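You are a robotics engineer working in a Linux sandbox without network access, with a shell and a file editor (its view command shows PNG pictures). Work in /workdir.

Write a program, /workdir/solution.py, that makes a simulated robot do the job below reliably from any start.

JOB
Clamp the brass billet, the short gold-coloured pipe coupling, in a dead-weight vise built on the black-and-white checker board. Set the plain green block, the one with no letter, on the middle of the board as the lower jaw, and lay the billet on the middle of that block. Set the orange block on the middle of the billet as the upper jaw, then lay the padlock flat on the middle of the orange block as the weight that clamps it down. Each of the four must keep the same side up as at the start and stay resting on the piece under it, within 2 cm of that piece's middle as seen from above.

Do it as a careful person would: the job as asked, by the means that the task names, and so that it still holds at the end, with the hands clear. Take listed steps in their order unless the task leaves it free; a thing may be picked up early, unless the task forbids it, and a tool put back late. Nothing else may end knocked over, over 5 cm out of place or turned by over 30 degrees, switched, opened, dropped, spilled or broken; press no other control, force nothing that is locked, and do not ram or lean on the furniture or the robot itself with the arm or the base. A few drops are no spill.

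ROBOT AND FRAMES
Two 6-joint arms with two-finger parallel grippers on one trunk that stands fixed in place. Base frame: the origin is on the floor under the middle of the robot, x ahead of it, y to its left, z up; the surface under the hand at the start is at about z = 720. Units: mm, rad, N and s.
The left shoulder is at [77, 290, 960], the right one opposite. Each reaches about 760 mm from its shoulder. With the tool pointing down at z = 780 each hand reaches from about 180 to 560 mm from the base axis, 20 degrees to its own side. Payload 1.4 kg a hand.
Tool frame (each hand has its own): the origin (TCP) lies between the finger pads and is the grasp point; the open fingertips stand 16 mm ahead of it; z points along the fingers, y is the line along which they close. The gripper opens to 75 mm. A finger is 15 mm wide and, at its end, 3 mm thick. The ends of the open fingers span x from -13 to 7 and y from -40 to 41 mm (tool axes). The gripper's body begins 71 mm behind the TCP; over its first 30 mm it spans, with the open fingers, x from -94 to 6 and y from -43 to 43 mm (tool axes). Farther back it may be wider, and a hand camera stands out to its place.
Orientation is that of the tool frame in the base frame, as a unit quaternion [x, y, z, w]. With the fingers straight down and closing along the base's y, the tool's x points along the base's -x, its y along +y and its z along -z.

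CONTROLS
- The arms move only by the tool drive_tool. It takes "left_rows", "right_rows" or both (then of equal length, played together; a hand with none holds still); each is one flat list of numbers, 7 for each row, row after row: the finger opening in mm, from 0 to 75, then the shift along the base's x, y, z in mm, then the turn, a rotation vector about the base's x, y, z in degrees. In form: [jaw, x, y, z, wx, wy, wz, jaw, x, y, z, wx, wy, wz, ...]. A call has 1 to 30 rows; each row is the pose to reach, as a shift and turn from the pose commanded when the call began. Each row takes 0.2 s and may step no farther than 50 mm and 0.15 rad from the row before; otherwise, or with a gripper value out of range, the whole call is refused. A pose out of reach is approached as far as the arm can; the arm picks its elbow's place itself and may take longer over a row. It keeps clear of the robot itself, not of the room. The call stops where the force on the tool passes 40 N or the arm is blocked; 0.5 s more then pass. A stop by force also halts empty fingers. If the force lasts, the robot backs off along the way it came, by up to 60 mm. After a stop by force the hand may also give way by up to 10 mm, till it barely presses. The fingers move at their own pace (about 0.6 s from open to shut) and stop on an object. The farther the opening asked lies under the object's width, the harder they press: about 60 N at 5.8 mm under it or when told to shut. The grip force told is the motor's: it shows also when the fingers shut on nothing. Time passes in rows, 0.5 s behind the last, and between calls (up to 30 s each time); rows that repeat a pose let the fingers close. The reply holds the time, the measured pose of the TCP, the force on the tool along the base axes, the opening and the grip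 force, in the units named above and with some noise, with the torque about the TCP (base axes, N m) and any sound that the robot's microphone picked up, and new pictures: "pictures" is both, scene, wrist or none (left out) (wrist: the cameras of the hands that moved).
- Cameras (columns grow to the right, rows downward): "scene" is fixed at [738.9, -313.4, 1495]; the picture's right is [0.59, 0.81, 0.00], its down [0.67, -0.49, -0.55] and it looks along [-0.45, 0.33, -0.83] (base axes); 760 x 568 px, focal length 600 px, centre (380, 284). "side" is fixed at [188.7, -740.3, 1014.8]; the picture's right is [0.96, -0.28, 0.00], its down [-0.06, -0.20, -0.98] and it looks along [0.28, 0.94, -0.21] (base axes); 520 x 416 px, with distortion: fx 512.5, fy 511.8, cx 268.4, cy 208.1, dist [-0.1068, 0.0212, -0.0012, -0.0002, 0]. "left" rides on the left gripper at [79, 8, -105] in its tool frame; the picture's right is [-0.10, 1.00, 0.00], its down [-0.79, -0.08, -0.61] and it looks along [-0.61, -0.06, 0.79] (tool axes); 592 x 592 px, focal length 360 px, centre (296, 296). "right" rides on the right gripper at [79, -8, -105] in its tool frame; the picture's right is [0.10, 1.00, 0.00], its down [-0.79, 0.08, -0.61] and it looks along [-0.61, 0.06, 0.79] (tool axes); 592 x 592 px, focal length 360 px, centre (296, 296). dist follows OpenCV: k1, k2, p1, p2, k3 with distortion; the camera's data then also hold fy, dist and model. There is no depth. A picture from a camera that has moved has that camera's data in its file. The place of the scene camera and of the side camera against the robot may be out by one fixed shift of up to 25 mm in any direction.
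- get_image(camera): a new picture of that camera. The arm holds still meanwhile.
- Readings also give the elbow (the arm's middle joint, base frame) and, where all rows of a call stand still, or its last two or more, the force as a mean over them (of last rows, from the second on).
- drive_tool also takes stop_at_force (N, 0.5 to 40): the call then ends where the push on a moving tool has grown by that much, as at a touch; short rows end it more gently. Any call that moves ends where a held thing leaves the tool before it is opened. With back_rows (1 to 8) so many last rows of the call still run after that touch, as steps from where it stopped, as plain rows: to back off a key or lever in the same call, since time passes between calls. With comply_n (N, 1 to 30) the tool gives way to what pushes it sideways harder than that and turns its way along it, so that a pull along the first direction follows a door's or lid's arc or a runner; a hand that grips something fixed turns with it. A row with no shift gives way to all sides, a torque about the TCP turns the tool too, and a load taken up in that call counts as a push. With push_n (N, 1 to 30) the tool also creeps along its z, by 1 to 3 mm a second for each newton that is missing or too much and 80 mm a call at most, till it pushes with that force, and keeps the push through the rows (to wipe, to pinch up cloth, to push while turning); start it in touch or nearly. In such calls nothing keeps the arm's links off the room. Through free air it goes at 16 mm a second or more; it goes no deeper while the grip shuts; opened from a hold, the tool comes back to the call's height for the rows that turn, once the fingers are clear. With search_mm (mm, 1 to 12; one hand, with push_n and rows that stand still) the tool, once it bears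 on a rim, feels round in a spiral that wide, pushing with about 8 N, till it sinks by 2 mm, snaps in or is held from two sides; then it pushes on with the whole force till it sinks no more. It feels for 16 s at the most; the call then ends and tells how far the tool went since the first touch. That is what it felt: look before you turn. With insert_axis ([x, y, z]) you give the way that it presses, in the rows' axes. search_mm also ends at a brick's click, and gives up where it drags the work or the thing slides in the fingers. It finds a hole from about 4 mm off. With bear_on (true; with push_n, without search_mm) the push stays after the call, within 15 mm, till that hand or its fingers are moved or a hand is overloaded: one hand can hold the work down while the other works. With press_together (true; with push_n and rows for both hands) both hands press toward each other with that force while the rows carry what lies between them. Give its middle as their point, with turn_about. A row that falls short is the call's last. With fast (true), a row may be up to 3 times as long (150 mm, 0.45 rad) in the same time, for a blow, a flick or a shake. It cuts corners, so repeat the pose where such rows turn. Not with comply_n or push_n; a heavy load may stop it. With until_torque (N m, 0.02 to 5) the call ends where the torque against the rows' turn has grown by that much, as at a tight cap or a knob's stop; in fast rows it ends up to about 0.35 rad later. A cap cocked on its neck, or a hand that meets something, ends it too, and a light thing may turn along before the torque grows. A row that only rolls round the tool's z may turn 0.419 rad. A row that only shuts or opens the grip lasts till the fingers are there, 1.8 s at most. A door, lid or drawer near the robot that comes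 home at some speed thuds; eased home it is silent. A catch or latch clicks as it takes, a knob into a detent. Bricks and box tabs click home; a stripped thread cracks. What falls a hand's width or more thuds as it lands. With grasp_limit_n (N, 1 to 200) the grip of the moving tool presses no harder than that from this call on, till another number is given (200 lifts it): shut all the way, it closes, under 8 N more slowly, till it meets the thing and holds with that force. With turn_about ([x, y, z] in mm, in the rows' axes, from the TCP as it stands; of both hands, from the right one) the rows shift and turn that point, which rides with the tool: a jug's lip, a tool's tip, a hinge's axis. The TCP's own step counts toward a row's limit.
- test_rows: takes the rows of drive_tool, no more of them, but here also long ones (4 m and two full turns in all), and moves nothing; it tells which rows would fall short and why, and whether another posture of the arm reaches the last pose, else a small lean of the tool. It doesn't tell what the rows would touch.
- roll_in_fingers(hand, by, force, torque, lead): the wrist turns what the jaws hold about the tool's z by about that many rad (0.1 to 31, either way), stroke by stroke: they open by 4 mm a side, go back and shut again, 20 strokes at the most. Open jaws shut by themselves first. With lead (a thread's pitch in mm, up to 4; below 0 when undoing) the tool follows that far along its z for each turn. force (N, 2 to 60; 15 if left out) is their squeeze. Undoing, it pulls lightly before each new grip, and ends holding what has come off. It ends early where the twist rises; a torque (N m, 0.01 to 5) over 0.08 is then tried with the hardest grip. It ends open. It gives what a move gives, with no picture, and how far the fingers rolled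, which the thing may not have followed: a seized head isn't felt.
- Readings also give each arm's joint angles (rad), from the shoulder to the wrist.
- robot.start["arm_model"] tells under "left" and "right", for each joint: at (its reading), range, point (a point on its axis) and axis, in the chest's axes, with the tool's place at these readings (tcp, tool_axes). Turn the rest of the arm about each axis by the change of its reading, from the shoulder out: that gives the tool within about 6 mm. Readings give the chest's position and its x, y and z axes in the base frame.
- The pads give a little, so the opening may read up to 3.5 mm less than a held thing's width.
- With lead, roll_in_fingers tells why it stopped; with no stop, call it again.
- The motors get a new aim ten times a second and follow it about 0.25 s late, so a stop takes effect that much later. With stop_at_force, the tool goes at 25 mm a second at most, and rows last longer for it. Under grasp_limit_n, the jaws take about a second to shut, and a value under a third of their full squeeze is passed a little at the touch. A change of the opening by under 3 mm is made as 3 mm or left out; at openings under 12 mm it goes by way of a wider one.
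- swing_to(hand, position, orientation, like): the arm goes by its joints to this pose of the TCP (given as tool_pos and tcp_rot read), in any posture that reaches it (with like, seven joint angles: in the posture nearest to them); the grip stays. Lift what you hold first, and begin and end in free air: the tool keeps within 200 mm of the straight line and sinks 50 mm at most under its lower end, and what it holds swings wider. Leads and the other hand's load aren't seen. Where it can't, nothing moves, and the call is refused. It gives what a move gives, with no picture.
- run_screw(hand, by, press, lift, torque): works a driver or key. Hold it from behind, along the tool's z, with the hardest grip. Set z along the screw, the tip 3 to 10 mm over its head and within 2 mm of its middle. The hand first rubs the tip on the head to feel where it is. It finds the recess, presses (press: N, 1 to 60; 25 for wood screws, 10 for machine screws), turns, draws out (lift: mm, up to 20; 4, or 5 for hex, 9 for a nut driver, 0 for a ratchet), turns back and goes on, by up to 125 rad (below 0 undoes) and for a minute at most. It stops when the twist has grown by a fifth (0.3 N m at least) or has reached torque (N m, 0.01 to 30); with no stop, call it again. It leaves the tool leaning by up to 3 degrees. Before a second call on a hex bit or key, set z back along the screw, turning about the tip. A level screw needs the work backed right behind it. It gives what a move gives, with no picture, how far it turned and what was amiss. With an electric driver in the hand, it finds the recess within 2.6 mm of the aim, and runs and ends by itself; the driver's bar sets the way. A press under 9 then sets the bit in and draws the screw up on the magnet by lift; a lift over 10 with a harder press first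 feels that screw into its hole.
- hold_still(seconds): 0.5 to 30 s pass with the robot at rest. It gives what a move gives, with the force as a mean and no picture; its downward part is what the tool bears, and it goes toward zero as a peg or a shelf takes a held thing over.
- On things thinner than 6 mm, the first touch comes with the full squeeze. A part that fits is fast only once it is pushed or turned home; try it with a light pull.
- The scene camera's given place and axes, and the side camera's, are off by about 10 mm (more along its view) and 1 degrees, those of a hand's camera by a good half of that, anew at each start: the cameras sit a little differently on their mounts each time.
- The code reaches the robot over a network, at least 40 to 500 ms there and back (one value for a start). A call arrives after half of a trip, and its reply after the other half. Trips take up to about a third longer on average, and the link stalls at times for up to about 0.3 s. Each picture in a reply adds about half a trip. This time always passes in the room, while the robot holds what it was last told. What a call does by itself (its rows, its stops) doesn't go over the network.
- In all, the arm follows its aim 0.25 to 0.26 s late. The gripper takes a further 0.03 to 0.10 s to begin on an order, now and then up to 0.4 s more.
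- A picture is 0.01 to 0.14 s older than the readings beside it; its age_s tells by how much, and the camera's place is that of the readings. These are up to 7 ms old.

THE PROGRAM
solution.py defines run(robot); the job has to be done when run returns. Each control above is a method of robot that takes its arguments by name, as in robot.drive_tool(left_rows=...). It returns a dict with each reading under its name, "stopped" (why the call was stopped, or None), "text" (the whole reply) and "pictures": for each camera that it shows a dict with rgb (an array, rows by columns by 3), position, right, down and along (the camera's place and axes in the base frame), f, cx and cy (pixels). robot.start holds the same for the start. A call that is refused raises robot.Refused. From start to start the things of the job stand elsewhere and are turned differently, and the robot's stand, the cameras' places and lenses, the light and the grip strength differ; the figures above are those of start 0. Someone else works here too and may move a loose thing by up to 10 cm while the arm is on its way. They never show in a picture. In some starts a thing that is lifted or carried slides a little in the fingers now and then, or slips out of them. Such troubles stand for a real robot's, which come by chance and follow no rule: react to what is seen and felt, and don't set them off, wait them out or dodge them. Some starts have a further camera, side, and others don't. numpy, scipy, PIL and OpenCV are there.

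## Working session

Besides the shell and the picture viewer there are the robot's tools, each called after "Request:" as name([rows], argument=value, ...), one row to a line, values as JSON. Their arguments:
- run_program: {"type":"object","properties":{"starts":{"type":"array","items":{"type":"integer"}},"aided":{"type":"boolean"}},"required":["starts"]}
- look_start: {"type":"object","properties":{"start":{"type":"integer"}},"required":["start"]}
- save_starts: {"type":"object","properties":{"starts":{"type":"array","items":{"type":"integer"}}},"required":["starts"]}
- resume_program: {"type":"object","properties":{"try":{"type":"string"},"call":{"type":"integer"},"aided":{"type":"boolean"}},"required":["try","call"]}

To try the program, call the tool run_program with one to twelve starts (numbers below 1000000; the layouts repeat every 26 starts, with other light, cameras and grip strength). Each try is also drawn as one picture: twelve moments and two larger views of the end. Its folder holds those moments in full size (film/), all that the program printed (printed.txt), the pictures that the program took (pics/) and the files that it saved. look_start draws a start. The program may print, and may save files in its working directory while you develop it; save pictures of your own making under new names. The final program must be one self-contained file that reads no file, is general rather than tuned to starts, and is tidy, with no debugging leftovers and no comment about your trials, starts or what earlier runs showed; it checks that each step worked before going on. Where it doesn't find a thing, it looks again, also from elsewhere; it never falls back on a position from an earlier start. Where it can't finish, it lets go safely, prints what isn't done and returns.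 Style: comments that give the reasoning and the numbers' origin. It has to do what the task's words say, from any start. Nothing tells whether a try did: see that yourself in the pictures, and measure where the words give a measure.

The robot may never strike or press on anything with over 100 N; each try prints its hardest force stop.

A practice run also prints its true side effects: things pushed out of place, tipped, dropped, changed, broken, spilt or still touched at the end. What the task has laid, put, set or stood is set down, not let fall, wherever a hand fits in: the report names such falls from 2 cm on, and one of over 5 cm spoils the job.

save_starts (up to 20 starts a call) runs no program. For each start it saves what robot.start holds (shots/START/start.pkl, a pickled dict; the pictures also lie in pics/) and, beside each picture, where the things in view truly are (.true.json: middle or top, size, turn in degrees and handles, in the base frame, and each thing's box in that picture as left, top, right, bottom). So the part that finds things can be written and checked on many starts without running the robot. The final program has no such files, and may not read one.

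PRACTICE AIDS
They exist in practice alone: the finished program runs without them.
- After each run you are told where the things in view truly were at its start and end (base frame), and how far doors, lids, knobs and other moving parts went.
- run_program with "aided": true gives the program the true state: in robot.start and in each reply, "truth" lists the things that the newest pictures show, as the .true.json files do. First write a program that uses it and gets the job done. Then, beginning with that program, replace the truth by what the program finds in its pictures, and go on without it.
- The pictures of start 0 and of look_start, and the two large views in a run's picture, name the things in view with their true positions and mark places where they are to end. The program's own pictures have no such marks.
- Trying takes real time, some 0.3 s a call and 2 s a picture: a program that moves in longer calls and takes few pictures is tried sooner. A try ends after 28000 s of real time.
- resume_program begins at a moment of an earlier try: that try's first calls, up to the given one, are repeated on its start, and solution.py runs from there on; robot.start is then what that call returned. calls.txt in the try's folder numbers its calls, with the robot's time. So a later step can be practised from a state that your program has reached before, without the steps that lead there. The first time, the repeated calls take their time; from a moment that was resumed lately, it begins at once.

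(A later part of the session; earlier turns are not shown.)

```bash
cd /workdir && cat src/p5_board.py src/p6_table.py src/p7_plan.py
```

```text
# ---------------------------------------------------------------- the board, and calibration on it

BOARD_SIZE = np.array([130.0, 100.0, 10.0])
BOARD_TOP = TABLE + BOARD_SIZE[2]
# Inner corners of the 8 x 6 squares of 14 mm that its label names. The pattern's middle is within
# 3 mm of the board's, and is taken for it.
BOARD_CORNERS = np.array([[14.0 * x, 14.0 * y, 0] for y in range(-2, 3) for x in range(-3, 4)])


def find_board(view, hiders=()):
    """The board's pose (of its top's middle), or None, by matching the pattern in a plan view of 2 mm a pixel.

    hiders are convex parts that cover some of it; three tenths of the pattern have to show.
    """
    x, y = np.meshgrid(np.arange(240.0, 760, 2), np.arange(-460.0, 460, 2))
    grid = np.dstack([x, y, np.full_like(x, BOARD_TOP)])
    pixels = view.project(grid)
    seen = (view.within(pixels) & (sample(view.cover(view.fingers + list(hiders), 4), pixels) == 0)).astype(np.float32)
    plan = sample(view.grey, pixels) / view.white
    ink = np.clip((cv2.blur(plan, (14, 14)) - plan) / 0.12, -1, 1) * seen
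    u, v = np.meshgrid(*[np.arange(-72.0, 73, 2)] * 2)
    best, board = 0, None
    for yaw in np.arange(0, 180, 3) * DEG:
        a, b = u * np.cos(yaw) + v * np.sin(yaw), v * np.cos(yaw) - u * np.sin(yaw)
        pattern = np.sin(a * np.pi / 14) * np.sin(b * np.pi / 14) * (np.abs(a) < 56) * (np.abs(b) < 42)
        pattern /= np.abs(pattern).sum()
        score = cv2.filter2D(ink, -1, pattern, borderType=cv2.BORDER_CONSTANT)
        shown = cv2.filter2D(seen, -1, np.abs(pattern), borderType=cv2.BORDER_CONSTANT)
        # The squares in view agree to over 0.9 in a true match, and to about 0.7 in one that is a square off.
        _, merit, _, (col, row) = cv2.minMaxLoc((score - 0.75 * shown) * (shown > 0.3))
        if merit > best:
            best, board = merit, level(grid[row, col], yaw)
    return board


def in_work_area(points):
    """Whether points lie where either hand could get at them."""
    return (points[..., 0] > 230) & (points[..., 0] < 720) & (np.abs(points[..., 1]) < 480)


def board_in_camera(view):
    """Pose of the pattern's middle in the camera's frame, z out of its face; None unless all of it shows."""
    big = cv2.resize(view.grey.astype(np.uint8), None, fx=2, fy=2, interpolation=cv2.INTER_CUBIC)
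    found, corners = cv2.findChessboardCornersSB(big, (7, 5), flags=cv2.CALIB_CB_ACCURACY)
    if not found:
        return None
    corners = (corners.reshape(-1, 2) + 0.5) / 2 - 0.5
    K = np.array([[view.f, 0, view.centre[0]], [0, view.f, view.centre[1]], [0, 0, 1]])
    _, turn, shift = cv2.solvePnP(BOARD_CORNERS, corners, K, None, flags=cv2.SOLVEPNP_IPPE)
    _, turn, shift = cv2.solvePnP(BOARD_CORNERS, corners, K, None, turn, shift, True)
    if np.abs(cv2.projectPoints(BOARD_CORNERS, turn, shift, K, None)[0][:, 0] - corners).max() > 1.0:
        return None
    T = pose(shift[:, 0], turn[:, 0])
    return T if T[:3, 2] @ T[:3, 3] < 0 else T @ pose(turn=(np.pi, 0, 0))


def fit_arm_errors(arms, sights):
    """Joint errors that make all sights (arm, read angles, board in camera) show one level board.

    Gives each arm's errors, the board's pose, and each sight's misfit in standard deviations.
    """
    def misfits(x):
        board, out = level([x[0], x[1], BOARD_TOP], x[2]), []
        for arm, q, seen in sights:
            k = 3 + 14 * arms.index(arm)
            T = arm.true_pose(q, x[k:k + 11]) @ arm.mount @ pose(turn=x[k + 11:k + 14]) @ seen
            # The joints' play leaves about 1 mm and 0.2 degrees. The pattern looks alike half turned.
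            out.append(np.r_[T[:3, 3] - board[:3, 3], np.r_[T[:2, 2], wrap(yaw_of(T) - x[2], np.pi)] / (0.2 * DEG)])
        return np.array(out)

    arm, q, seen = sights[0]
    first = arm.true_pose(q, arm.errors) @ arm.mount @ seen
    spread = np.tile(np.r_[[2.5] * 6, [1.0] * 5, [0.3] * 3] * DEG, len(arms))
    x = least_squares(lambda x: np.r_[misfits(x).ravel(), x[3:] / spread],
                      np.r_[first[:2, 3], yaw_of(first), 0 * spread], x_scale=np.r_[10, 10, DEG, spread]).x
    return x[3:].reshape(-1, 14), level([x[0], x[1], BOARD_TOP], x[2]), np.sqrt(np.mean(misfits(x) ** 2, axis=1))


def aimed(arm, point, yaw, elevation, distance, off_tool=16 * DEG):
    """Tool pose whose camera sees the point from this heading, elevation and distance.

    The line of sight is off_tool from the tool's z: 16 degrees is well clear of the fingertips (at 31).
    """
    T = pose(turn=tool_axes(yaw, np.pi / 2 - elevation - off_tool))
    sight = np.r_[np.cos(elevation) * np.array([np.cos(yaw), np.sin(yaw)]), -np.sin(elevation)]
    return moved(T, np.asarray(point) - distance * sight - apply(T, arm.mount[:3, 3]))


def calibration_poses(arm, middle):
    """Poses above the bins' rims that look at the board, with joint angles as different as can be.

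    The first six come in the order of the wrist's roll, which keeps the way short; four are spare.
    """
    options = []
    for turn, elevation, distance in itertools.product((-35, -18, 0, 18, 35), (40, 50, 60, 70), (260, 320, 400)):
        T = aimed(arm, middle, arm.heading(middle) + turn * DEG, elevation * DEG, distance)
        q = arm.posture(T) if T[2, 3] > 900 and T[0, 3] > 280 else None
        if q is not None:
            options.append((T, q))
    chosen = options[len(options) // 2:][:1]
    while 0 < len(chosen) < 10:
        chosen.append(max(options, key=lambda option: min(np.linalg.norm(option[1] - q) for _, q in chosen)))
    return [T for T, q in sorted(chosen[:6], key=lambda option: option[1][5]) + chosen[6:]]


# ---------------------------------------------------------------- what stands where

# The bins behind the board, triangulated in the hand cameras' pictures: their rims' height, and how far their walls lean out.
BIN_RIM, BIN_LEAN = 841.0, 25 * DEG
NEAR = 280.0      # an outline's size tells its distance to about 1 %, which within this range beats the arm's model


def height_doubt(distance):
    """How far, in mm, a picture from this distance may correct the height of a thing."""
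    return 4.0 if distance < NEAR else 0.5


def faces(points):
    """The planes (normal, offset) that bound the points' convex hull."""
    return np.unique(ConvexHull(points).equations.round(4), axis=0)


def skin(part):
    """Points on the surface of a convex part, under a centimetre apart."""
    points = []
    for a, b, c in part[ConvexHull(part).simplices]:
        n = int(max(np.linalg.norm([a - b, b - c, c - a], axis=1)) // 8) + 1
        points += [a + (b - a) * i / n + (c - a) * j / n for i in range(n + 1) for j in range(n + 1 - i)]
    points = np.array(points)
    return np.r_[part, points[np.unique(np.round(points / 8), axis=0, return_index=True)[1]]]


# The left finger with the plate at its base, when shut.
FINGER_SKIN = np.concatenate([skin(part) for part in finger_parts(0.0)[:2] + [box_corners((-92, 0, -65), (6.5, 20, -53))]])
# The gripper's body, the wrist, the camera's stalk and the camera.
HAND_SKIN = np.concatenate([skin(box_corners(low, high)) for low, high in [
    ((-94, -43, -125), (6, 43, -65)), ((-120, -55, -215), (6, 55, -125)),
    ((6, -15, -130), (80, 15, -95)), ((62, -24, -140), (100, 24, -95))]])
# The space in front of the trunk and the shoulders, where the arm refuses to take its hand.
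TRUNK = [faces(box_corners((0, -500, 760), (x, 500, z))) for x, z in ((165, 935), (130, 1005))]


def hand_skin(opening):
    finger = FINGER_SKIN + [0, opening / 2, 0]
    return np.r_[HAND_SKIN, finger, finger * [1, -1, 1]]


def clearance(points, obstacles):
    """Least distance from the points to the obstacles; near their corners it errs on the low side."""
    return min(((points @ planes[:, :3].T + planes[:, 3]).max(axis=1).min() for planes in obstacles), default=1e3)


class Table:
    """What is known of the things on the table, kept up to date from the hand cameras' pictures."""

    def __init__(self):
        self.board = None
        self.bins = []
        self.places = {}    # piece -> pose
        self.stack = []     # the pieces that have been seen to sit right, from the board up
        self.seen = set()   # the pieces, and "board", that the latest picture showed clearly
        self.lost_at = {}   # piece -> the point where it was last
        self.spots = []     # where things have stood, so that the table is known to be there

    def map_bins(self, view):
        """The bins' blue-grey insides are seen through their rims, which gives the rims' outlines."""
        mask = (view.masks["bin"] > 0.5) & (view.cover(view.fingers, 8) == 0)
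        mask = cv2.morphologyEx(mask.astype(np.uint8), cv2.MORPH_OPEN, np.ones((7, 7), np.uint8))
        for contour in cv2.findContours(mask, cv2.RETR_EXTERNAL, cv2.CHAIN_APPROX_NONE)[0]:
            rim = view.on_plane(contour[:, 0], BIN_RIM)
            rim = rim[np.linalg.norm(rim[:, :2], axis=1) < 1000]
            if len(rim) > 150 and cv2.contourArea(contour) > 2500:
                corners = cv2.approxPolyDP(cv2.convexHull(rim[:, :2].astype(np.float32)), 3, True)[:, 0]
                ways = np.r_[faces(corners)[:, :2], np.array([[-1, -1], [-1, 1]]) / np.sqrt(2)]
                # The walls, the top, and bevels between them, all 5 mm out for the map's error.
                normals = np.array([UP] + [np.r_[way * np.cos(a), np.sin(a)] for way in ways for a in (-BIN_LEAN, 0, 45 * DEG)])
                self.bins.append(np.c_[normals, -(rim @ normals.T).max(axis=0) - 5])

    def obstacles(self, without=(), above=0):
        """The trunk, the bins, and the things that rise over the given height, as lists of planes."""
        boxes = [apply(T, piece.box) for piece, T in self.places.items() if piece not in without]
        if self.board is not None:
            boxes.append(apply(self.board, box_corners(BOARD_SIZE * [-0.5, -0.5, -1], BOARD_SIZE * [0.5, 0.5, 0])))
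        return [faces(box) for box in boxes if box[:, 2].max() > above + 7] + self.bins + TRUNK

    def hiders(self, view, pieces=(), T=None):
        """What may hide these pieces at T: the fingers, and other pieces nearer to the camera."""
        def distance(P):
            return np.inf if P is None else np.linalg.norm(P[:3, 3] - view.camera[:3, 3])
        return view.fingers + [apply(P, piece.box) for piece, P in self.places.items()
                               if piece not in pieces and distance(P) < distance(T)]

    def seat(self):
        """The point on which the next piece has to be centred."""
        if not self.stack:
            return self.board[:3, 3].copy()
        top = self.places[self.stack[-1]][:3, 3] + UP * self.stack[-1].height / 2
        if BILLET in self.stack:
            # The billet's upper flat is the narrow support, so all above it is balanced over its axis.
            billet = level(self.places[BILLET][:3, 3], yaw_of(self.places[BILLET]))
            return apply(billet, apply(inv(billet), top) * [0, 1, 1])
        return top

    def due(self):
        """The piece whose turn it is, or None."""
        return next((piece for piece in PIECES if piece not in self.stack), None)

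    def offset(self, piece):
        """How far the piece is beside the seat as a share of its leeway, and how far its underside is above it.

        The leeway is 12 mm of the 20 allowed, and 6 mm across the billet, whose flat is 15 mm wide.
        """
        step = self.places[piece][:3, 3] - UP * piece.height / 2 - self.seat()
        if BILLET in self.stack:
            step = step @ level(0, yaw_of(self.places[BILLET]))[:3, :3] * [2, 1, 1]
        return np.linalg.norm(step[:2]) / 12, step[2]

    def on_seat(self, piece, within=1.0):
        aside, gap = self.offset(piece)
        return aside < within and abs(gap) < 7

    def centred(self, piece):
        """Whether the middle of its outline is within 2 cm of the middle of what is under it, less 2 mm for error."""
        if piece is GREEN and "board" not in self.seen:
            return True   # only one picture of both would tell more than is known already
        under = self.board if piece is GREEN else self.places[PIECES[PIECES.index(piece) - 1]]
        return np.linalg.norm(apply(self.places[piece], piece.box.mean(axis=0))[:2] - under[:2, 3]) < 18

    def forget(self, piece):
        if piece in self.places:
            self.lost_at[piece] = self.places.pop(piece)[:3, 3]
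        self.stack = list(itertools.takewhile(lambda other: other is not piece, self.stack))

    def free_spots(self, piece):
        """Points on the table with room for the piece. The table is convex, so it is there between known spots."""
        obstacles = self.obstacles([piece])
        spots = [np.r_[a + (b - a) * share, TABLE] for a, b in itertools.combinations(self.spots, 2) for share in (0, 0.35, 0.65, 1)]
        return [spot for spot in np.unique(np.round(spots), axis=0) if clearance(spot[None], obstacles) > 55]

    def update(self, view, held=None):
        """Follow the things in this picture, forget those that have left their place, and look for the lost."""
        self.seen = set()
        pile, due = list(self.stack), self.due()
        if due in self.places and due is not held and self.on_seat(due, 2.0):
            pile.append(due)
        piles = [[piece] for piece in PIECES if piece in self.places and piece not in pile + [held]] + [pile]
        for pile in filter(None, piles):
            self.track(view, pile)
        for pile in piles:
            for k, piece in enumerate(pile):
                # What bears a piece that is seen at its height is there too, however it looks in that shade.
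                if self.seen.isdisjoint(pile[k:]) and self.is_gone(view, piece):
                    self.forget(piece)
        for piece in PIECES:
            if piece not in self.seen and piece not in self.stack + [held]:
                self.search(view, piece)
        if self.stack and self.seen.isdisjoint(self.stack):
            # A piece on top that was not where it was thought to be has spoilt the fit, and is now known.
            self.track(view, self.stack)
        if not self.stack or self.stack == PIECES:
            board = find_board(view, self.hiders(view))
            if board is not None:
                self.board = board
                self.seen.add("board")

    def track(self, view, pile):
        """Fit pieces that rest on one another: first as one body, then each at the height that this gives it."""
        base = self.places[pile[0]]
        base, relative = level(base[:3, 3], yaw_of(base)), []
        for k, piece in enumerate(pile):
            T = inv(base) @ self.places[piece]
            height = sum(other.height for other in pile[:k]) + (piece.height - pile[0].height) / 2
            relative.append(level([T[0, 3], T[1, 3], height], yaw_of(T)))
        distance = np.linalg.norm(base[:3, 3] - view.camera[:3, 3])
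        whole = refit(view, [(piece.material, piece.at(T)) for piece, T in zip(pile, relative)], base,
                      [8, 8, height_doubt(distance), 0.5 * DEG, 0.5 * DEG, 6 * DEG],
                      # Seen from another posture, a thing seems up to a centimetre off.
                      self.hiders(view, pile, base), max(12 * view.f / distance, 10))
        if not whole.found(0.65 if len(pile) == 1 else 0.5):
            return
        self.places.update({piece: whole.T @ T for piece, T in zip(pile, relative)})
        for piece in pile:
            T = self.places[piece]
            single = whole if len(pile) == 1 else refit(view, [piece.shape], T, [3, 3, 0.05, 0.1 * DEG, 0.1 * DEG, 4 * DEG],
                                                        self.hiders(view, [piece], T), 10)
            if single.found(0.65):
                self.seen.add(piece)
                if single.seen > 0.5 and distance < NEAR:
                    self.places[piece] = single.T

    def is_gone(self, view, piece):
        """Whether most of the piece's place is in view and yet shows hardly any of its colour."""
        T = self.places[piece]
        if not view.within(view.project(T[:3, 3]), 10):
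            return False
        whole = view.cover(piece.at(T)) > 0
        shown = whole & (view.cover(self.hiders(view, [piece], T), 3) == 0)
        return shown.sum() > 0.6 * whole.sum() > 0 and np.mean(view.masks[piece.material][shown] > 0.4) < 0.2

    def search(self, view, piece):
        """Fit the piece to each patch of its colour, resting on the table, the board or another piece."""
        # From afar the billet may pass for the padlock's body, though not the other way round.
        taken = view.fingers + (BILLET.at(self.places[BILLET]) if piece is PADLOCK and BILLET in self.places else [])
        mask = ((view.masks[piece.material] > 0.4) & (view.cover(taken, 3) == 0)).astype(np.uint8)
        mask = cv2.morphologyEx(mask, cv2.MORPH_OPEN, np.ones((2, 2), np.uint8))
        count, _, stats, middles = cv2.connectedComponentsWithStats(
            cv2.morphologyEx(mask, cv2.MORPH_CLOSE, np.ones((7, 7), np.uint8)))
        supports = [(TABLE, np.zeros(2), np.inf), (BOARD_TOP, self.board[:2, 3], 75)]
        supports += [(T[2, 3] + other.height / 2, T[:2, 3], 30) for other, T in self.places.items()]
        fits = []
        for k, (height, middle, radius) in itertools.product(range(1, count), supports):
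            spot = view.on_plane(middles[k], height + piece.height / 2)
            if (stats[k, cv2.CC_STAT_AREA] > 150 and in_work_area(spot) and np.linalg.norm(spot[:2] - middle) < radius
                    and clearance(spot[None], self.bins) > 0):
                for yaw in np.arange(0, piece.period, 22.5 * DEG):
                    T = level(spot, yaw)
                    doubt = height_doubt(np.linalg.norm(spot - view.camera[:3, 3]))
                    fits.append(fit(view, [piece.shape], T, [10, 10, doubt, 0.5 * DEG, 0.5 * DEG, 15 * DEG],
                                    self.hiders(view, [piece], T)))
        best = max(fits, key=lambda f: f.seen * f.match, default=None)
        # The right shape meets 0.6 to 1 of its outline, the other brass one about 0.3.
        if best is not None and best.seen * best.match > 0.55:
            T = turned_to_shackle(view, best.T) if piece is PADLOCK else best.T
            if T is not None:
                for other, P in list(self.places.items()):
                    if other not in self.seen and np.all(np.abs(P[:3, 3] - T[:3, 3]) < (20, 20, 12)):
                        self.forget(other)   # two things are not in one place
                self.places[piece] = T
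                self.seen.add(piece)


def turned_to_shackle(view, T):
    """Of the padlock body's four quarter turns, the one with the shackle's edges all along its arc, or None."""
    grey = cv2.GaussianBlur(view.grey / view.white, (0, 0), 0.8)
    size = int(7 * view.f / np.linalg.norm(T[:3, 3] - view.camera[:3, 3])) | 1
    busy = cv2.morphologyEx(grey, cv2.MORPH_GRADIENT, np.ones((size, size), np.uint8))
    busy[view.cover(PADLOCK.at(T) + view.fingers, size // 2 + 1) > 0] = 0
    body = PADLOCK.parts[0].mean(axis=0)
    turns = [T @ pose(body, UP * k * np.pi / 2) @ pose(-body) for k in range(4)]
    arcs = [view.project(apply(P, SHACKLE)) for P in turns]
    scores = [np.median(sample(busy, arc) * view.within(arc)) for arc in arcs]
    second, first = np.sort(scores)[-2:]
    return turns[np.argmax(scores)] if first > max(0.2, 1.5 * second) else None


# ---------------------------------------------------------------- choosing grips and ways

BACK = 75.0   # a grip begins and ends this far back along the fingers, where the camera sees the whole piece


def backed(T, distance):
    return T @ pose((0, 0, -distance))


def heading_of(T):
    return np.arctan2(-T[0, 1], T[1, 1])


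class Grip:
    """How the fingers take a piece: squarely, from about this heading, tipped by tilt, and short of its middle by so much."""

    def __init__(self, piece, heading, tilt, short):
        self.piece, self.heading, self.tilt, self.short = piece, heading, tilt, short

    def tool_at(self, T):
        """The tool's pose for the piece at T.

        The fingers end short of the underside, so that they touch neither the table nor
        the stack. Their lowest corner is at x = 6.5, z = 16.
        """
        heading = self.heading + wrap(yaw_of(T) - self.heading, self.piece.period)
        point = apply(level(T[:3, 3], heading), [-self.short, 0, 0])
        beyond = (0.32 * self.piece.height - 6.5 * np.sin(self.tilt)) / np.cos(self.tilt)
        return backed(pose(point, tool_axes(heading, self.tilt)), 16 - beyond)


def rate(arm, T, piece, obstacles, needed=3):
    """How awkward it is to take or leave the piece with the tool at T, and the opening for that.

    It is out of the question with less than the needed room, in mm, round the hand.
    """
    if abs(wrap(heading_of(T) - arm.heading(T[:3, 3]))) > 95 * DEG:
        return np.inf, None
    postures = [arm.posture(P) for P in (T, moved(T, UP * 25), backed(T, BACK))]
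    if any(q is None for q in postures):
        return np.inf, None
    q = postures[0]
    strain = (max(0, 1.1 - q[2]) / 0.15) ** 2 + ((q[4] - np.pi / 2) / (40 * DEG)) ** 2 + (q[5] / (60 * DEG)) ** 2
    options = []
    for extra, opening in enumerate((75.0, piece.width + 14)):
        room = min(clearance(apply(backed(T, d), hand_skin(opening)), obstacles) for d in (0, 25, 50, BACK))
        options.append((strain + extra + (max(0, 25 - room) / 6) ** 2 if room > needed else np.inf, opening))
    return min(options)


def best_put(arm, table, piece, in_hand, point, needed=-3):
    """(cost, the piece's yaw, opening) for setting the piece down on the point.

    The obstacles' outlines err on the large side, so a plan that had room isn't given up for a few mm.
    """
    obstacles, options = table.obstacles([piece], above=point[2]), []
    for yaw in np.arange(0, 360, 15) * DEG:
        cost, opening = rate(arm, level(point + UP * piece.height / 2, yaw) @ inv(in_hand), piece, obstacles, needed)
        options.append((cost, yaw, opening))
    return min(options, key=lambda option: option[0])


def plan_move(arms, table, piece, T, point):
    """The best (arm, grip, opening) to take the piece from T to the point, and its pose there; or None twice.

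    The piece has to stay level, so the tool keeps its tilt. The farther out, the more tilt
    it needs; at about 20 degrees the camera sees best, and beyond 45 it would touch the table.
    A grip through the balance point is best, but one short of it keeps the hand off a bin's rim.
    """
    obstacles = table.obstacles([piece], above=T[2, 3] - piece.height / 2)
    takes = []
    for arm, tilt, turn, short in itertools.product(arms, np.arange(10, 46, 5) * DEG, np.arange(0, 6.2, piece.period),
                                                    (0, -piece.box[:, 0].min() / 2)):
        grip = Grip(piece, yaw_of(T) + turn, tilt, short)
        cost, opening = rate(arm, grip.tool_at(T), piece, obstacles)
        takes.append((cost + ((tilt / DEG - 20) / 10) ** 2 + 5 * (short > 0), (arm, grip, opening)))
    least, best = np.inf, (None, None)
    for cost, (arm, grip, opening) in sorted(takes, key=lambda option: option[0]):
        if cost < least:
            more, yaw, _ = best_put(arm, table, piece, inv(grip.tool_at(T)) @ T, point, needed=3)
            if cost + more < least:
                least, best = cost + more, ((arm, grip, opening), level(point + UP * piece.height / 2, yaw))
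    return best


def plan_way(arm, goal, points, obstacles):
    """The shortest way to the goal that keeps these points (in the tool frame) 15 mm clear, or nearly so."""
    def room(T):
        placed = apply(T, points)
        return min(clearance(placed, obstacles), placed[:, 2].min() - TABLE + 5)

    def detours(T):
        home = np.r_[arm.base - T[:2, 3], 0] / np.linalg.norm(arm.base - T[:2, 3])
        poses = [moved(T, home * back + UP * up) for back in (0, 60, 130) for up in (0, 25, 60, 120)]
        return [T] + [P for P in poses[1:] if arm.posture(P) is not None]

    def length(way):
        return sum(span(A, B) for A, B in zip(way, way[1:]))

    start = arm.tool
    needed = min(5, room(start) - 1, room(goal) - 1)
    least, best = np.inf, None
    for way in sorted(([start, A, B, goal] for A in detours(start) for B in detours(goal)), key=length):
        cost = length(way)
        for A, B in zip(way, way[1:]):
            count = int(span(A, B) // 12) + 1
            for k in range(count):
                if cost < least:
                    gap = room(between(A, B, (k + 0.5) / count))
                    cost += np.inf if gap < needed else span(A, B) / count * (max(0, 15 - gap) / 3) ** 2
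        if cost < least:
            least, best = cost, way[1:]
    if best is None:
        raise Trouble("there is no clear way")
    return best
```

```bash
cd /workdir && cat src/dev.py src/rec.py rel.py seg.sh ed.py; ./build.sh; ls runs | tail -5
```

```text
import time as _time, traceback as _tb
_run = run
_state = {}
def _name(p): return p.name.split()[0]
def _fmt(T): return '['+' '.join(f'{x:.1f}' for x in np.r_[T[:3,3], yaw_of(T)/DEG, np.arcsin(T[:2,2])/DEG])+']'
def _wrap(cls, name, after=None, before=None):
    f = getattr(cls, name)
    def g(self, *a, **k):
        if before: before(self, *a, **k)
        r = f(self, *a, **k)
        if after: after(self, r, *a, **k)
        return r
    setattr(cls, name, g)
def _t():
    L = _state['rec'].log
    return f"[{len(L)-1} {L[-1][2].get('t', 0):.0f}s]"
def _after_look(job, view):
    rep = _state['rec'].log[-1][2]; tr = true_things(rep); tb = job.table
    _state['looks'].append(dict(call=len(_state['rec'].log)-1, side=job.arm.side, tool=job.arm.tool, mount=job.arm.mount, opening=job.arm.opening,
        held=job.held and job.held.name, in_hand=job.in_hand, places={p.name: T for p, T in tb.places.items()}, stack=len(tb.stack), board=tb.board, seen=[getattr(p,'name',p) for p in tb.seen]))
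    s = f"{_t()} look {job.arm.side} tool {job.arm.tool[:3,3].round(1)} open {job.arm.opening} seen {[_name(p) for p in PIECES if p in tb.seen]} lost {[_name(p) for p in PIECES if p not in tb.places]} stack {len(tb.stack)}"
    if job.held: s += f"\n      held {_name(job.held)} in hand {job.in_hand[:3,3].round(1)} pose {_fmt(tb.places[job.held])} fit {(lambda h: (h[0], max(h), len(h)))(_state.pop('hfit',[0]))} TRUE {[tr.get(_name(job.held),{}).get(k) for k in ('centre','tilt')]}"
    if len(tb.stack) < 4 and tb.board is not None:
        p = PIECES[len(tb.stack)]
        if p in tb.places and np.linalg.norm(np.array(tb.offset(p))*[12,1]) < 60:
            s += f"\n      offset {(tb.places[p][:3,3]-UP*p.height/2-tb.seat()).round(1)} share {tb.offset(p)[0]:.2f} lean {lean_of(tb.places[p])/DEG:.1f} board {'board' in tb.seen}"
            below = 'board' if p is GREEN else _name(PIECES[len(tb.stack)-1])
            if _name(p) in tr and below in tr:
                a, b = tr[_name(p)], tr[below]
                s += f" true {np.array(a['centre']) - b['centre']} yaw {a['yaw']} {a.get('z_range', '')}"
    note(s)
_fit = fit
def fit(view, shapes, guess, spread, hiders=(), reach=16, axes=None):
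    r = _fit(view, shapes, guess, spread, hiders, reach, np.eye(3) if axes is None else axes)
    if axes is not None: _state.setdefault('hfit',[]).append(round(float(r.edged), 2))
    return r
_wrap(Job, 'look', _after_look)
_wrap(Job, 'take', None, lambda j, arm, g, o: note(_t(), 'TAKE', g.piece.name, arm.side, 'heading', round(wrap(g.heading)/DEG), 'tilt', round(g.tilt/DEG), 'short', g.short, 'open', o, _fmt(j.table.places[g.piece])))
_wrap(Job, 'put', None, lambda j: note(_t(), 'PUT', j.held.name))
_wrap(Job, 'set_down', None, lambda j, spots: note(_t(), 'SET DOWN', j.held.name, spots[:1]))
_wrap(Job, 'recover', None, lambda j: note(_t(), 'RECOVER'))
_wrap(Job, 'locate', None, lambda j, p: note(_t(), 'LOCATE', p.name))
_wrap(Job, 'release', None, lambda j, o, h: note(_t(), 'RELEASE'))
_wrap(Job, 'calibrate', lambda j, r: note(_t(), 'calibrated', _fmt(j.table.board), [(a.errors/DEG).round(1) for a in j.arms]))
_wrap(Job, '__init__', lambda j, r, robot: _state.__setitem__('job', j))
_wrap(Arm, 'follow', lambda a, r, path, pace=28.0: note(f"   {_t()} follow {a.side} n{len(path)} pace {pace} to {path[-1][:3,3].round(1)} miss {(difference(a.tool, path[-1])*[1,1,1,57.3,57.3,57.3]).round(1)} lead {a.lead.round(1)} F {_state['rec'].log[-1][2][a.side+'_wrist_force']}"))
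_ti = Trouble.__init__
def _tinit(self, *a): note(_t(), 'TROUBLE', *a, '|', _state['rec'].log[-1][2].get('stopped')); _ti(self, *a)
Trouble.__init__ = _tinit
def run(robot):
    _state['rec'] = rec = Recorder(robot); _state['looks'] = []; t0 = _time.process_time()
    try: _run(rec)
    except Exception: note(_tb.format_exc()); print('EXC')
    finally:
        note('cpu', _time.process_time() - t0); rec.save(); _pickle.dump(_state['looks'], open('looks.pkl', 'wb'))

import pickle as _pickle
class Recorder:
    """Development only: keeps every reply."""
    def __init__(self, robot):
        self._r = robot; self.start = robot.start; self.Refused = robot.Refused; self.log = [("start", {}, robot.start)]
    def __getattr__(self, name):
        def call(**kw):
            reply = getattr(self._r, name)(**kw)
            self.log.append((name, kw, reply))
            return reply
        return call
    def save(self): _pickle.dump(self.log, open("log.pkl", "wb"))
def note(*a):
    with np.printoptions(suppress=True, precision=2, linewidth=200): print(*a, file=open("out.txt", "a"))
def true_things(reply):
    T = {}
    for t in reply.get("truth", []):
        n = t["name"]
        if n == "toy block": n = {(50, 50, 40): "green", (50, 50, 30): "orange"}.get(tuple(t["size"]), n)
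        T[{"checker board": "board", "brass coupling": "billet"}.get(n, n)] = t
    return T
import re,sys,glob
# the last offsets before and after every release
for f in sorted(sum((glob.glob(f'runs/{p}*/out.txt') for p in sys.argv[1:]),[])):
    L=open(f).read().split('\n'); print(f)
    for i,l in enumerate(L):
        if 'RELEASE' in l:
            b=[x for x in L[:i] if 'offset' in x][-2:]; a=[x for x in L[i:] if 'offset' in x][:1]
            h=[x for x in L[:i] if 'held' in x][-1].split()[1]
            print('  ',f'{h:8}',' -> '.join(re.sub(r' +',' ',re.sub(r'board \w+|offset|yaw.*','',x)) for x in b+a))
#!/bin/sh
# seg.sh run from to
awk -v a=$2 -v b=$3 '{ if (match($0,/\[[0-9]+ [0-9]+s\]/)) { split(substr($0,RSTART+1,RLENGTH),p," "); c=p[1]+0 } if (c>=a && c<=b) print }' runs/$1/out.txt | sed -E 's/ lost \[\]//; s/ +/ /g; s/ lead \[[^]]*\]//; s/ n[0-9] pace [0-9]+//; s/ (right|left)//' | cut -c1-${4:-190}
def sub(path, old, new):
    path='/workdir/src/'+path; s=open(path).read(); assert s.count(old)==1, (path, old, s.count(old)); open(path,'w').write(s.replace(old,new))
def between(path, a, b, new):
    path='/workdir/src/'+path; s=open(path).read(); i=s.index(a); j=s.index(b,i) if b else len(s); open(path,'w').write(s[:i]+new+s[j:])
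014_start43
014_start45
014_start46
014_start48
014_start49
```

Request:
run_program(starts=[46,39,49,26,28,30,32,33,34,36], aided=true)

```text
start 46: the program ran to its end; ended at 274 s after 137 calls; force stops 0; side effects: none; picture: runs/015_start46/film.png
truly, at the start (base frame, mm): toy block middle [449.0, 51.0, 740.0], turned 114.0 degrees; checker board middle [576.0, -147.0, 725.0], turned 79.0 degrees; brass coupling middle [446.0, -57.0, 734.0], turned -90.0 degrees; toy block middle [605.0, 52.0, 735.0], turned -122.0 degrees; padlock middle [405.0, -289.0, 727.0], turned -90.0 degrees
truly, at the end (base frame, mm): toy block middle [569.0, -148.0, 750.0], turned 106.0 degrees; checker board middle [576.0, -147.0, 725.0], turned 79.0 degrees; brass coupling middle [566.0, -149.0, 783.0], turned -75.0 degrees; toy block middle [567.0, -148.0, 812.0], turned -135.0 degrees; padlock middle [577.0, -145.0, 835.0], turned -75.0 degrees
The vise stands: green block, billet, orange block, padlock.

start 39: the program ran to its end; ended at 301 s after 130 calls; force stops 0; side effects: none; picture: runs/015_start39/film.png
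truly, at the start (base frame, mm): toy block middle [411.0, 92.0, 740.0], turned 133.0 degrees; checker board middle [567.0, -80.0, 725.0], turned 29.0 degrees; brass coupling middle [451.0, -68.0, 734.0], turned -90.0 degrees; toy block middle [575.0, 55.0, 735.0], turned -45.0 degrees; padlock middle [400.0, -198.0, 727.0], turned -90.0 degrees
truly, at the end (base frame, mm): toy block middle [567.0, -76.0, 750.0], turned 120.0 degrees; checker board middle [567.0, -80.0, 725.0], turned 29.0 degrees; brass coupling middle [566.0, -75.0, 783.0], turned -60.0 degrees; toy block middle [566.0, -75.0, 812.0], turned -30.0 degrees; padlock middle [574.0, -70.0, 835.0], turned -61.0 degrees
The vise stands: green block, billet, orange block, padlock.

start 49: the program ran to its end; ended at 262 s after 116 calls; force stops 0; side effects: none; picture: runs/015_start49/film.png
truly, at the start (base frame, mm): toy block middle [369.0, 49.0, 740.0], turned -89.0 degrees; checker board middle [529.0, -84.0, 725.0], turned 121.0 degrees; brass coupling middle [350.0, -131.0, 734.0], turned -90.0 degrees; toy block middle [453.0, 70.0, 735.0], turned 106.0 degrees; padlock middle [379.0, -197.0, 727.0], turned -90.0 degrees
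truly, at the end (base frame, mm): toy block middle [524.0, -87.0, 750.0], turned -62.0 degrees; checker board middle [529.0, -84.0, 725.0], turned 121.0 degrees; brass coupling middle [522.0, -88.0, 783.0], turned -62.0 degrees; toy block middle [521.0, -86.0, 812.0], turned 118.0 degrees; padlock middle [530.0, -83.0, 835.0], turned -62.0 degrees
The vise stands: green block, billet, orange block, padlock.

start 26: the program ran to its end; ended at 308 s after 130 calls; force stops 0; side effects: none; picture: runs/015_start26/film.png
truly, at the start (base frame, mm): toy block middle [413.0, 91.0, 740.0], turned 37.0 degrees; checker board middle [597.0, -53.0, 725.0], turned -63.0 degrees; brass coupling middle [393.0, 12.0, 734.0], turned -90.0 degrees; toy block middle [540.0, 121.0, 735.0], turned 69.0 degrees; padlock middle [404.0, -221.0, 727.0], turned -90.0 degrees
truly, at the end (base frame, mm): toy block middle [600.0, -52.0, 750.0], turned 28.0 degrees; checker board middle [597.0, -53.0, 725.0], turned -63.0 degrees; brass coupling middle [595.0, -54.0, 783.0], turned -61.0 degrees; toy block middle [595.0, -55.0, 812.0], turned 59.0 degrees; padlock middle [602.0, -51.0, 835.0], turned -61.0 degrees
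The vise stands: green block, billet, orange block, padlock.

start 28: the program ran to its end; ended at 274 s after 126 calls; force stops 0; side effects: none; picture: runs/015_start28/film.png
truly, at the start (base frame, mm): toy block middle [391.0, 126.0, 740.0], turned -149.0 degrees; checker board middle [525.0, -75.0, 725.0], turned -144.0 degrees; brass coupling middle [355.0, -51.0, 734.0], turned -90.0 degrees; toy block middle [528.0, 147.0, 735.0], turned 137.0 degrees; padlock middle [361.0, -251.0, 727.0], turned -90.0 degrees
truly, at the end (base frame, mm): toy block middle [526.0, -78.0, 750.0], turned -150.0 degrees; checker board middle [525.0, -75.0, 725.0], turned -144.0 degrees; brass coupling middle [527.0, -80.0, 783.0], turned -60.0 degrees; toy block middle [530.0, -83.0, 812.0], turned 45.0 degrees; padlock middle [538.0, -78.0, 835.0], turned -60.0 degrees
The vise stands: green block, billet, orange block, padlock.

start 30: the program ran to its end; ended at 285 s after 120 calls; force stops 0; side effects: none; picture: runs/015_start30/film.png
truly, at the start (base frame, mm): toy block middle [395.0, 107.0, 740.0], turned 65.0 degrees; checker board middle [560.0, -9.0, 725.0], turned 142.0 degrees; brass coupling middle [383.0, -72.0, 734.0], turned -90.0 degrees; toy block middle [521.0, 164.0, 735.0], turned 4.0 degrees; padlock middle [407.0, -182.0, 727.0], turned -90.0 degrees
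truly, at the end (base frame, mm): toy block middle [559.0, -11.0, 750.0], turned 31.0 degrees; checker board middle [560.0, -9.0, 725.0], turned 142.0 degrees; brass coupling middle [558.0, -12.0, 783.0], turned -59.0 degrees; toy block middle [558.0, -14.0, 812.0], turned -30.0 degrees; padlock middle [566.0, -9.0, 835.0], turned -59.0 degrees
The vise stands: green block, billet, orange block, padlock.

start 32: the program ran to its end; ended at 304 s after 129 calls; force stops 0; side effects: none; picture: runs/015_start32/film.png
truly, at the start (base frame, mm): toy block middle [369.0, 164.0, 740.0], turned 128.0 degrees; checker board middle [546.0, -7.0, 725.0], turned 81.0 degrees; brass coupling middle [436.0, 11.0, 734.0], turned -90.0 degrees; toy block middle [523.0, 170.0, 735.0], turned -28.0 degrees; padlock middle [406.0, -75.0, 727.0], turned -90.0 degrees
truly, at the end (base frame, mm): toy block middle [544.0, -9.0, 750.0], turned 121.0 degrees; checker board middle [546.0, -7.0, 725.0], turned 81.0 degrees; brass coupling middle [541.0, -8.0, 783.0], turned -120.0 degrees; toy block middle [540.0, -7.0, 812.0], turned -30.0 degrees; padlock middle [549.0, -3.0, 835.0], turned -60.0 degrees
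The vise stands: green block, billet, orange block, padlock.

start 33: the program ran to its end; ended at 305 s after 130 calls; force stops 0; side effects: none; picture: runs/015_start33/film.png
truly, at the start (base frame, mm): toy block middle [393.0, 123.0, 740.0], turned -28.0 degrees; checker board middle [580.0, 5.0, 725.0], turned -148.0 degrees; brass coupling middle [435.0, -10.0, 734.0], turned -90.0 degrees; toy block middle [557.0, 161.0, 735.0], turned -28.0 degrees; padlock middle [393.0, -199.0, 727.0], turned -90.0 degrees
truly, at the end (base frame, mm): toy block middle [580.0, 4.0, 750.0], turned -31.0 degrees; checker board middle [580.0, 5.0, 725.0], turned -148.0 degrees; brass coupling middle [579.0, 7.0, 783.0], turned -120.0 degrees; toy block middle [580.0, 9.0, 812.0], turned -121.0 degrees; padlock middle [588.0, 14.0, 835.0], turned -60.0 degrees
The vise stands: green block, billet, orange block, padlock.

start 34: the program ran to its end; ended at 343 s after 172 calls; force stops 0; side effects: none; picture: runs/015_start34/film.png
truly, at the start (base frame, mm): toy block middle [424.0, 95.0, 740.0], turned -52.0 degrees; checker board middle [533.0, -82.0, 725.0], turned 151.0 degrees; brass coupling middle [396.0, 2.0, 734.0], turned -90.0 degrees; toy block middle [533.0, 97.0, 735.0], turned 13.0 degrees; padlock middle [407.0, -160.0, 727.0], turned -90.0 degrees
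truly, at the end (base frame, mm): toy block middle [532.0, -86.0, 750.0], turned -72.0 degrees; checker board middle [533.0, -82.0, 725.0], turned 151.0 degrees; brass coupling middle [533.0, -86.0, 783.0], turned -72.0 degrees; toy block middle [535.0, -85.0, 812.0], turned 17.0 degrees; padlock middle [542.0, -84.0, 835.0], turned -73.0 degrees
The vise stands: green block, billet, orange block, padlock.

start 36: the program ran to its end; ended at 271 s after 119 calls; force stops 0; side effects: none; picture: runs/015_start36/film.png
truly, at the start (base frame, mm): toy block middle [428.0, 125.0, 740.0], turned 36.0 degrees; checker board middle [546.0, -121.0, 725.0], turned 101.0 degrees; brass coupling middle [397.0, -39.0, 734.0], turned -90.0 degrees; toy block middle [586.0, 113.0, 735.0], turned -55.0 degrees; padlock middle [406.0, -144.0, 727.0], turned -90.0 degrees
truly, at the end (base frame, mm): toy block middle [539.0, -122.0, 750.0], turned 14.0 degrees; checker board middle [546.0, -121.0, 725.0], turned 101.0 degrees; brass coupling middle [536.0, -124.0, 783.0], turned -76.0 degrees; toy block middle [535.0, -125.0, 812.0], turned -137.0 degrees; padlock middle [544.0, -122.0, 835.0], turned -76.0 degrees
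The vise stands: green block, billet, orange block, padlock.
```

```bash
cd /workdir; python3 rel.py 015_ | cut -c1-260; for d in runs/015_*; do echo $d; grep -E "TROUBLE|LOCATE|SET DOWN|cpu|Trace" $d/out.txt; done
```

```text
runs/015_start26/out.txt
   green     [-0.5 0.7 4.7] share 0.07 lean 0.5 true [ 2. 1. 30.]  ->  [ 2.2 0.7 -0.2] share 0.20 lean 0.8 true [ 3. 1. 25.]  ->  [-0. 0.3 -0.5] share 0.02 lean 0.2 true [ 3. 1. 25.] 
   billet    [ 0.1 0.7 -1.9] share 0.06 lean 0.5 true [-4. -2. 34.]  ->  [-1.1 0.1 -2. ] share 0.09 lean 0.8 true [-5. -2. 34.]  ->  [-4.1 -1.8 0. ] share 0.37 lean 0.1 true [-5. -2. 34.] 
   orange    [-0.8 0.2 0.8] share 0.12 lean 0.2 true [-1. -1. 28.]  ->  [ 0.1 -0.4 0.4] share 0.04 lean 0.2 true [ 0. -1. 28.]  ->  [ 0.4 -0.6 -0. ] share 0.06 lean 0.2 true [ 0. -1. 28.] 
   padlock   [-1.8 -0.7 3.7] share 0.32 lean 0.5 true [ 7. 4. 26.]  ->  [-2.2 -0.8 0.5] share 0.38 lean 0.5 true [ 7. 4. 23.]  ->  [-1.7 -0.8 0. ] share 0.31 lean 0.2 true [ 7. 4. 23.] 
runs/015_start28/out.txt
   green     [0.7 0.1 3.6] share 0.06 lean 0.2 true [ 2. -2. 30.]  ->  [-0.4 -0.9 -1.2] share 0.08 lean 0.1 true [ 1. -3. 25.]  ->  [ 0.3 0.1 -0.7] share 0.03 lean 0.2 true [ 1. -3. 25.] 
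   billet    [ 1.3 -0.8 3.6] share 0.13 lean 0.2 true [ 0. -2. 38.]  ->  [ 1.8 -0.6 -1.2] share 0.16 lean 0.2 true [ 1. -2. 34.]  ->  [ 1.4 -0.6 0. ] share 0.13 lean 0.5 true [ 1. -2. 34.] 
   orange    [ 1.2 -1.6 4.4] share 0.17 lean 0.1 true [ 2. -1. 31.]  ->  [ 2.7 -3.1 1.1] share 0.36 lean 0.4 true [ 3. -3. 29.]  ->  [ 3. -3.2 -0. ] share 0.39 lean 0.4 true [ 3. -3. 28.] 
   padlock   [-1.5 -0.3 1.4] share 0.25 lean 0.3 true [ 7. 5. 23.]  ->  [-1.2 -0. 0.5] share 0.18 lean 0.2 true [ 7. 4. 22.]  ->  [-1.1 0.1 -0. ] share 0.15 lean 0.3 true [ 8. 5. 23.] 
runs/015_start30/out.txt
   green     [-0.3 -0.7 5.7] share 0.06 lean 0.2 true [-4. -3. 31.]  ->  [-0. 1. 0.1] share 0.09 lean 0.1 true [-3. -3. 26.]  ->  [-0.2 -0.1 -0.4] share 0.02 lean 0.2 true [-3. -3. 25.] 
   billet    [-1.5 -2. 1.7] share 0.21 lean 0.4 true [-2. -2. 35.]  ->  [-1.8 -2. 0.4] share 0.23 lean 0.4 true [-1. -2. 34.]  ->  [-1.1 -1.6 0. ] share 0.16 lean 0.6 true [-1. -2. 34.] 
   orange    [-1.1 -0.5 4.2] share 0.20 lean 0.2 true [-1. 0. 32.]  ->  [-0.1 -1.1 0.5] share 0.12 lean 0.4 true [ 0. -1. 28.]  ->  [ 0. -1.2 -0. ] share 0.13 lean 0.1 true [ 0. -1. 28.] 
   padlock   [-0.9 -0.8 0.5] share 0.20 lean 0.6 true [ 9. 4. 22.]  ->  [-1.8 -1.1 0.8] share 0.35 lean 0.6 true [ 8. 5. 23.]  ->  [-1.7 -0.9 0. ] share 0.33 lean 0.1 true [ 8. 5. 23.] 
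runs/015_start32/out.txt
   green     [-0.8 -0.5 5.4] share 0.08 lean 0.5 true [-4. 0. 31.]  ->  [ 1. -0.5 -0.9] share 0.10 lean 0.6 true [-3. -1. 25.]  ->  [-0.4 -1.8 0.1] share 0.16 lean 0.3 true [-3. -1. 25.] 
   billet    [-2.8 0.6 2. ] share 0.24 lean 0.4 true [-3. 0. 35.]  ->  [-3.1 0.8 0.1] share 0.27 lean 0.1 true [-3. 1. 34.]  ->  [-2.5 0.4 0. ] share 0.21 lean 0.5 true [-3. 1. 34.] 
   orange    [-0.6 0.7 5.2] share 0.15 lean 0.2 true [-1. 0. 33.]  ->  [-0.9 0.8 -0.1] share 0.20 lean 0.2 true [-1. 1. 28.]  ->  [-0.9 0.8 0. ] share 0.19 lean 0.2 true [-1. 1. 28.] 
   padlock   [-0.9 -0.6 4.6] share 0.12 lean 0.2 true [ 9. 4. 27.]  ->  [-0.5 -0.4 0.6] share 0.06 lean 0.1 true [ 9. 4. 23.]  ->  [-0.4 -0.3 0. ] share 0.05 lean 0.1 true [ 9. 4. 23.] 
runs/015_start33/out.txt
   green     [-2.6 2.8 1.6] share 0.32 lean 0.6 true [-1. -1. 26.]  ->  [-2.4 0.4 -0. ] share 0.20 lean 0.4 true [ 0. -1. 25.]  ->  [-2. 0.9 -0.6] share 0.18 lean 0.1 true [ 0. -1. 25.] 
   billet    [-0.8 2. 4.6] share 0.18 lean 0.4 true [-1. 2. 38.]  ->  [-0.8 2.2 -0.2] share 0.20 lean 0.5 true [-2. 3. 34.]  ->  [-1. 2.3 -0. ] share 0.21 lean 0.1 true [-2. 3. 34.] 
   orange    [1.3 1.8 5.7] share 0.19 lean 0.2 true [ 2. 2. 34.]  ->  [1.3 2. 0.2] share 0.20 lean 0.1 true [ 1. 2. 28.]  ->  [ 1.5 1.8 -0. ] share 0.21 lean 0.4 true [ 2. 2. 28.] 
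   padlock   [-2. 0.3 1. ] share 0.33 lean 0.5 true [ 7. 5. 23.]  ->  [-1.8 0.3 0.7] share 0.29 lean 0.5 true [ 7. 5. 23.]  ->  [-1.3 0.7 0. ] share 0.24 lean 0.0 true [ 8. 5. 23.] 
runs/015_start34/out.txt
   green     [-0.4 -1.1 5.9] share 0.10 lean 0.2 true [-1. -3. 31.]  ->  [ 0.8 -2. 0.1] share 0.18 lean 0.2 true [-1. -4. 25.]  ->  [ 0.3 -2.1 0. ] share 0.18 lean 0.0 true [-1. -4. 25.] 
   billet    [-0.6 -0.5 5.1] share 0.07 lean 0.4 true [ 0. -1. 38.]  ->  [ 0.1 -0.4 0.8] share 0.03 lean 0.2 true [ 0. 0. 34.]  ->  [ 0.7 -0.1 -0. ] share 0.06 lean 0.9 true [ 0. 0. 34.] 
   orange    [1. 0.4 3.4] share 0.18 lean 0.2 true [ 2. 0. 31.]  ->  [1.6 0.6 0.4] share 0.28 lean 0.5 true [ 2. 0. 28.]  ->  [ 1.8 0.7 -0. ] share 0.32 lean 0.2 true [ 2. 0. 28.] 
   270s]     [ 1.8 0.7 -0. ] share 0.32 lean 0.2 true [ 2. 0. 28.]  ->  [-1. -1.7 14.3] share 0.26 lean 8.1 true [ 8. 1. 37.]  ->  [-2.3 -1.4 -0.3] share 0.23 lean 0.1 true [-1. -4. 25.] 
   padlock   [-1.4 -1.4 0.2] share 0.30 lean 0.4 true [ 8. 2. 22.]  ->  [-1.3 -1.3 0.2] share 0.27 lean 0.3 true [ 8. 1. 22.]  ->  [-1.5 -1.3 -0. ] share 0.31 lean 0.3 true [ 7. 1. 23.] 
runs/015_start36/out.txt
   green     [-1.9 1.6 3. ] share 0.21 lean 0.6 true [-7. -1. 30.]  ->  [-0.1 1.4 -1.5] share 0.12 lean 0.6 true [-7. -1. 26.]  ->  [-2.1 0.3 -1.4] share 0.18 lean 0.3 true [-7. -1. 25.] 
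   billet    [-1.2 -1.5 3.5] share 0.16 lean 0.2 true [-2. -2. 37.]  ->  [-2.1 -1.8 -0.2] share 0.23 lean 0.2 true [-3. -2. 34.]  ->  [-2. -1.9 0. ] share 0.23 lean 0.2 true [-3. -2. 34.] 
   orange    [-1.5 0.3 4.2] share 0.24 lean 0.7 true [-1. -1. 32.]  ->  [-1.6 0.3 0.7] share 0.26 lean 0.5 true [-1. -1. 28.]  ->  [-1.2 -0.3 -0. ] share 0.20 lean 0.3 true [-1. -1. 28.] 
   padlock   [-0.9 0.8 4.5] share 0.13 lean 0.4 true [10. 4. 27.]  ->  [-1.6 0.3 0.1] share 0.25 lean 0.2 true [ 9. 3. 23.]  ->  [-1.6 0.3 -0. ] share 0.26 lean 0.1 true [ 9. 3. 23.] 
runs/015_start39/out.txt
   green     [1.2 1. 5.6] share 0.13 lean 0.3 true [ 0. 4. 30.]  ->  [1.8 1.1 0.1] share 0.18 lean 0.4 true [ 0. 4. 25.]  ->  [ 2.4 1.9 -0.1] share 0.25 lean 0.0 true [ 0. 4. 25.] 
   billet    [-1.9 1.3 4.6] share 0.19 lean 0.5 true [-1. 1. 38.]  ->  [-1. 1.6 1.1] share 0.16 lean 0.3 true [-1. 2. 34.]  ->  [-1.3 1.7 -0. ] share 0.18 lean 0.2 true [-1. 1. 34.] 
   orange    [-1.5 1.1 0.5] share 0.20 lean 0.4 true [-2. 1. 28.]  ->  [-0.1 0.2 0.4] share 0.02 lean 0.3 true [ 0. 0. 28.]  ->  [-0.1 0.1 -0. ] share 0.01 lean 0.1 true [ 0. 0. 28.] 
   padlock   [-1.2 0.1 0. ] share 0.18 lean 0.2 true [ 8. 5. 22.]  ->  [-1.1 0.2 0. ] share 0.16 lean 0.2 true [ 8. 5. 22.]  ->  [-1.2 -0.1 -0. ] share 0.18 lean 0.3 true [ 8. 5. 23.] 
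runs/015_start46/out.txt
   green     [-1. 0.1 5.6] share 0.08 lean 0.2 true [-7. -1. 33.]  ->  [-0.8 0. -0.2] share 0.07 lean 0.3 true [-6. -1. 27.]  ->  [-2.7 -0.8 -1.3] share 0.24 lean 0.2 true [-7. -1. 25.] 
   billet    [-1.7 -1. 4.5] share 0.17 lean 0.2 true [-2. -1. 38.]  ->  [-2.9 -1.3 -0.2] share 0.27 lean 0.2 true [-3. -1. 34.]  ->  [-2.9 -1.5 -0. ] share 0.27 lean 0.3 true [-3. -1. 34.] 
   orange    [-0.9 2.2 1. ] share 0.20 lean 0.7 true [ 0. 1. 29.]  ->  [0.5 1.5 0.7] share 0.18 lean 0.3 true [ 1. 2. 28.]  ->  [ 0.8 1.2 -0. ] share 0.20 lean 0.1 true [ 1. 2. 28.] 
   padlock   [-0.3 0.7 2.8] share 0.06 lean 0.3 true [ 9. 3. 25.]  ->  [0.4 1.1 0.5] share 0.14 lean 0.1 true [10. 4. 22.]  ->  [0.6 1.1 0. ] share 0.16 lean 0.1 true [10. 3. 23.] 
runs/015_start49/out.txt
   green     [-0.9 -0.6 5. ] share 0.09 lean 0.2 true [-5. -3. 31.]  ->  [-1.4 -1.2 -1. ] share 0.15 lean 0.0 true [-5. -3. 25.]  ->  [-1.6 -1.2 -0.5] share 0.17 lean 0.2 true [-5. -3. 25.] 
   billet    [-1.7 -1. 2.8] share 0.16 lean 0.5 true [-2. -1. 36.]  ->  [-2.1 -1.2 0.1] share 0.20 lean 0.4 true [-3. -1. 34.]  ->  [-1.8 -1.1 0. ] share 0.18 lean 0.3 true [-2. -1. 34.] 
   orange    [-0.4 -0.3 5.4] share 0.09 lean 0.2 true [-1. 0. 33.]  ->  [-0.5 -0.3 0.3] share 0.09 lean 0.3 true [-1. 0. 28.]  ->  [-0.2 -0.1 0. ] share 0.04 lean 0.6 true [-1. 0. 28.] 
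   padlock   [-1. -0.9 0. ] share 0.22 lean 0.5 true [ 8. 4. 22.]  ->  [-0.7 -0.7 -0.1] share 0.16 lean 0.5 true [ 8. 4. 22.]  ->  [-0.8 -1.2 -0. ] share 0.22 lean 0.9 true [ 9. 3. 23.] 
runs/015_start26
[114 274s] TROUBLE what should bear the padlock is not where it was | None
[127 297s] LOCATE padlock
cpu 37.203708234
runs/015_start28
[123 265s] LOCATE padlock
cpu 30.498559209
runs/015_start30
[117 275s] LOCATE padlock
cpu 33.612831373
runs/015_start32
[59 153s] TROUBLE the billet has moved | None
[126 294s] LOCATE padlock
cpu 34.691323143
runs/015_start33
[104 250s] TROUBLE the padlock is not where it was | None
[127 294s] LOCATE padlock
cpu 37.951034613
runs/015_start34
[111 232s] TROUBLE the padlock is not where it was | None
[115 237s] LOCATE padlock
[129 264s] TROUBLE a pose is out of reach | None
[131 267s] TROUBLE the padlock cannot be set down as it is held | None
[133 270s] TROUBLE the padlock cannot be set down as it is held | None
[135 272s] SET DOWN padlock [array([403., -67., 720.])]
[146 292s] LOCATE billet
[169 334s] LOCATE padlock
cpu 39.653082471000005
runs/015_start36
[116 262s] LOCATE padlock
cpu 30.722035207
runs/015_start39
[127 291s] LOCATE padlock
cpu 32.675651531999996
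runs/015_start46
[67 145s] TROUBLE the right arm was stopped | stopped in row 5 (right hand): the held thing left the tool; the commanded pose is now the measured one
[134 266s] LOCATE padlock
cpu 32.519398990000006
runs/015_start49
[113 253s] LOCATE padlock
cpu 30.230126009
```

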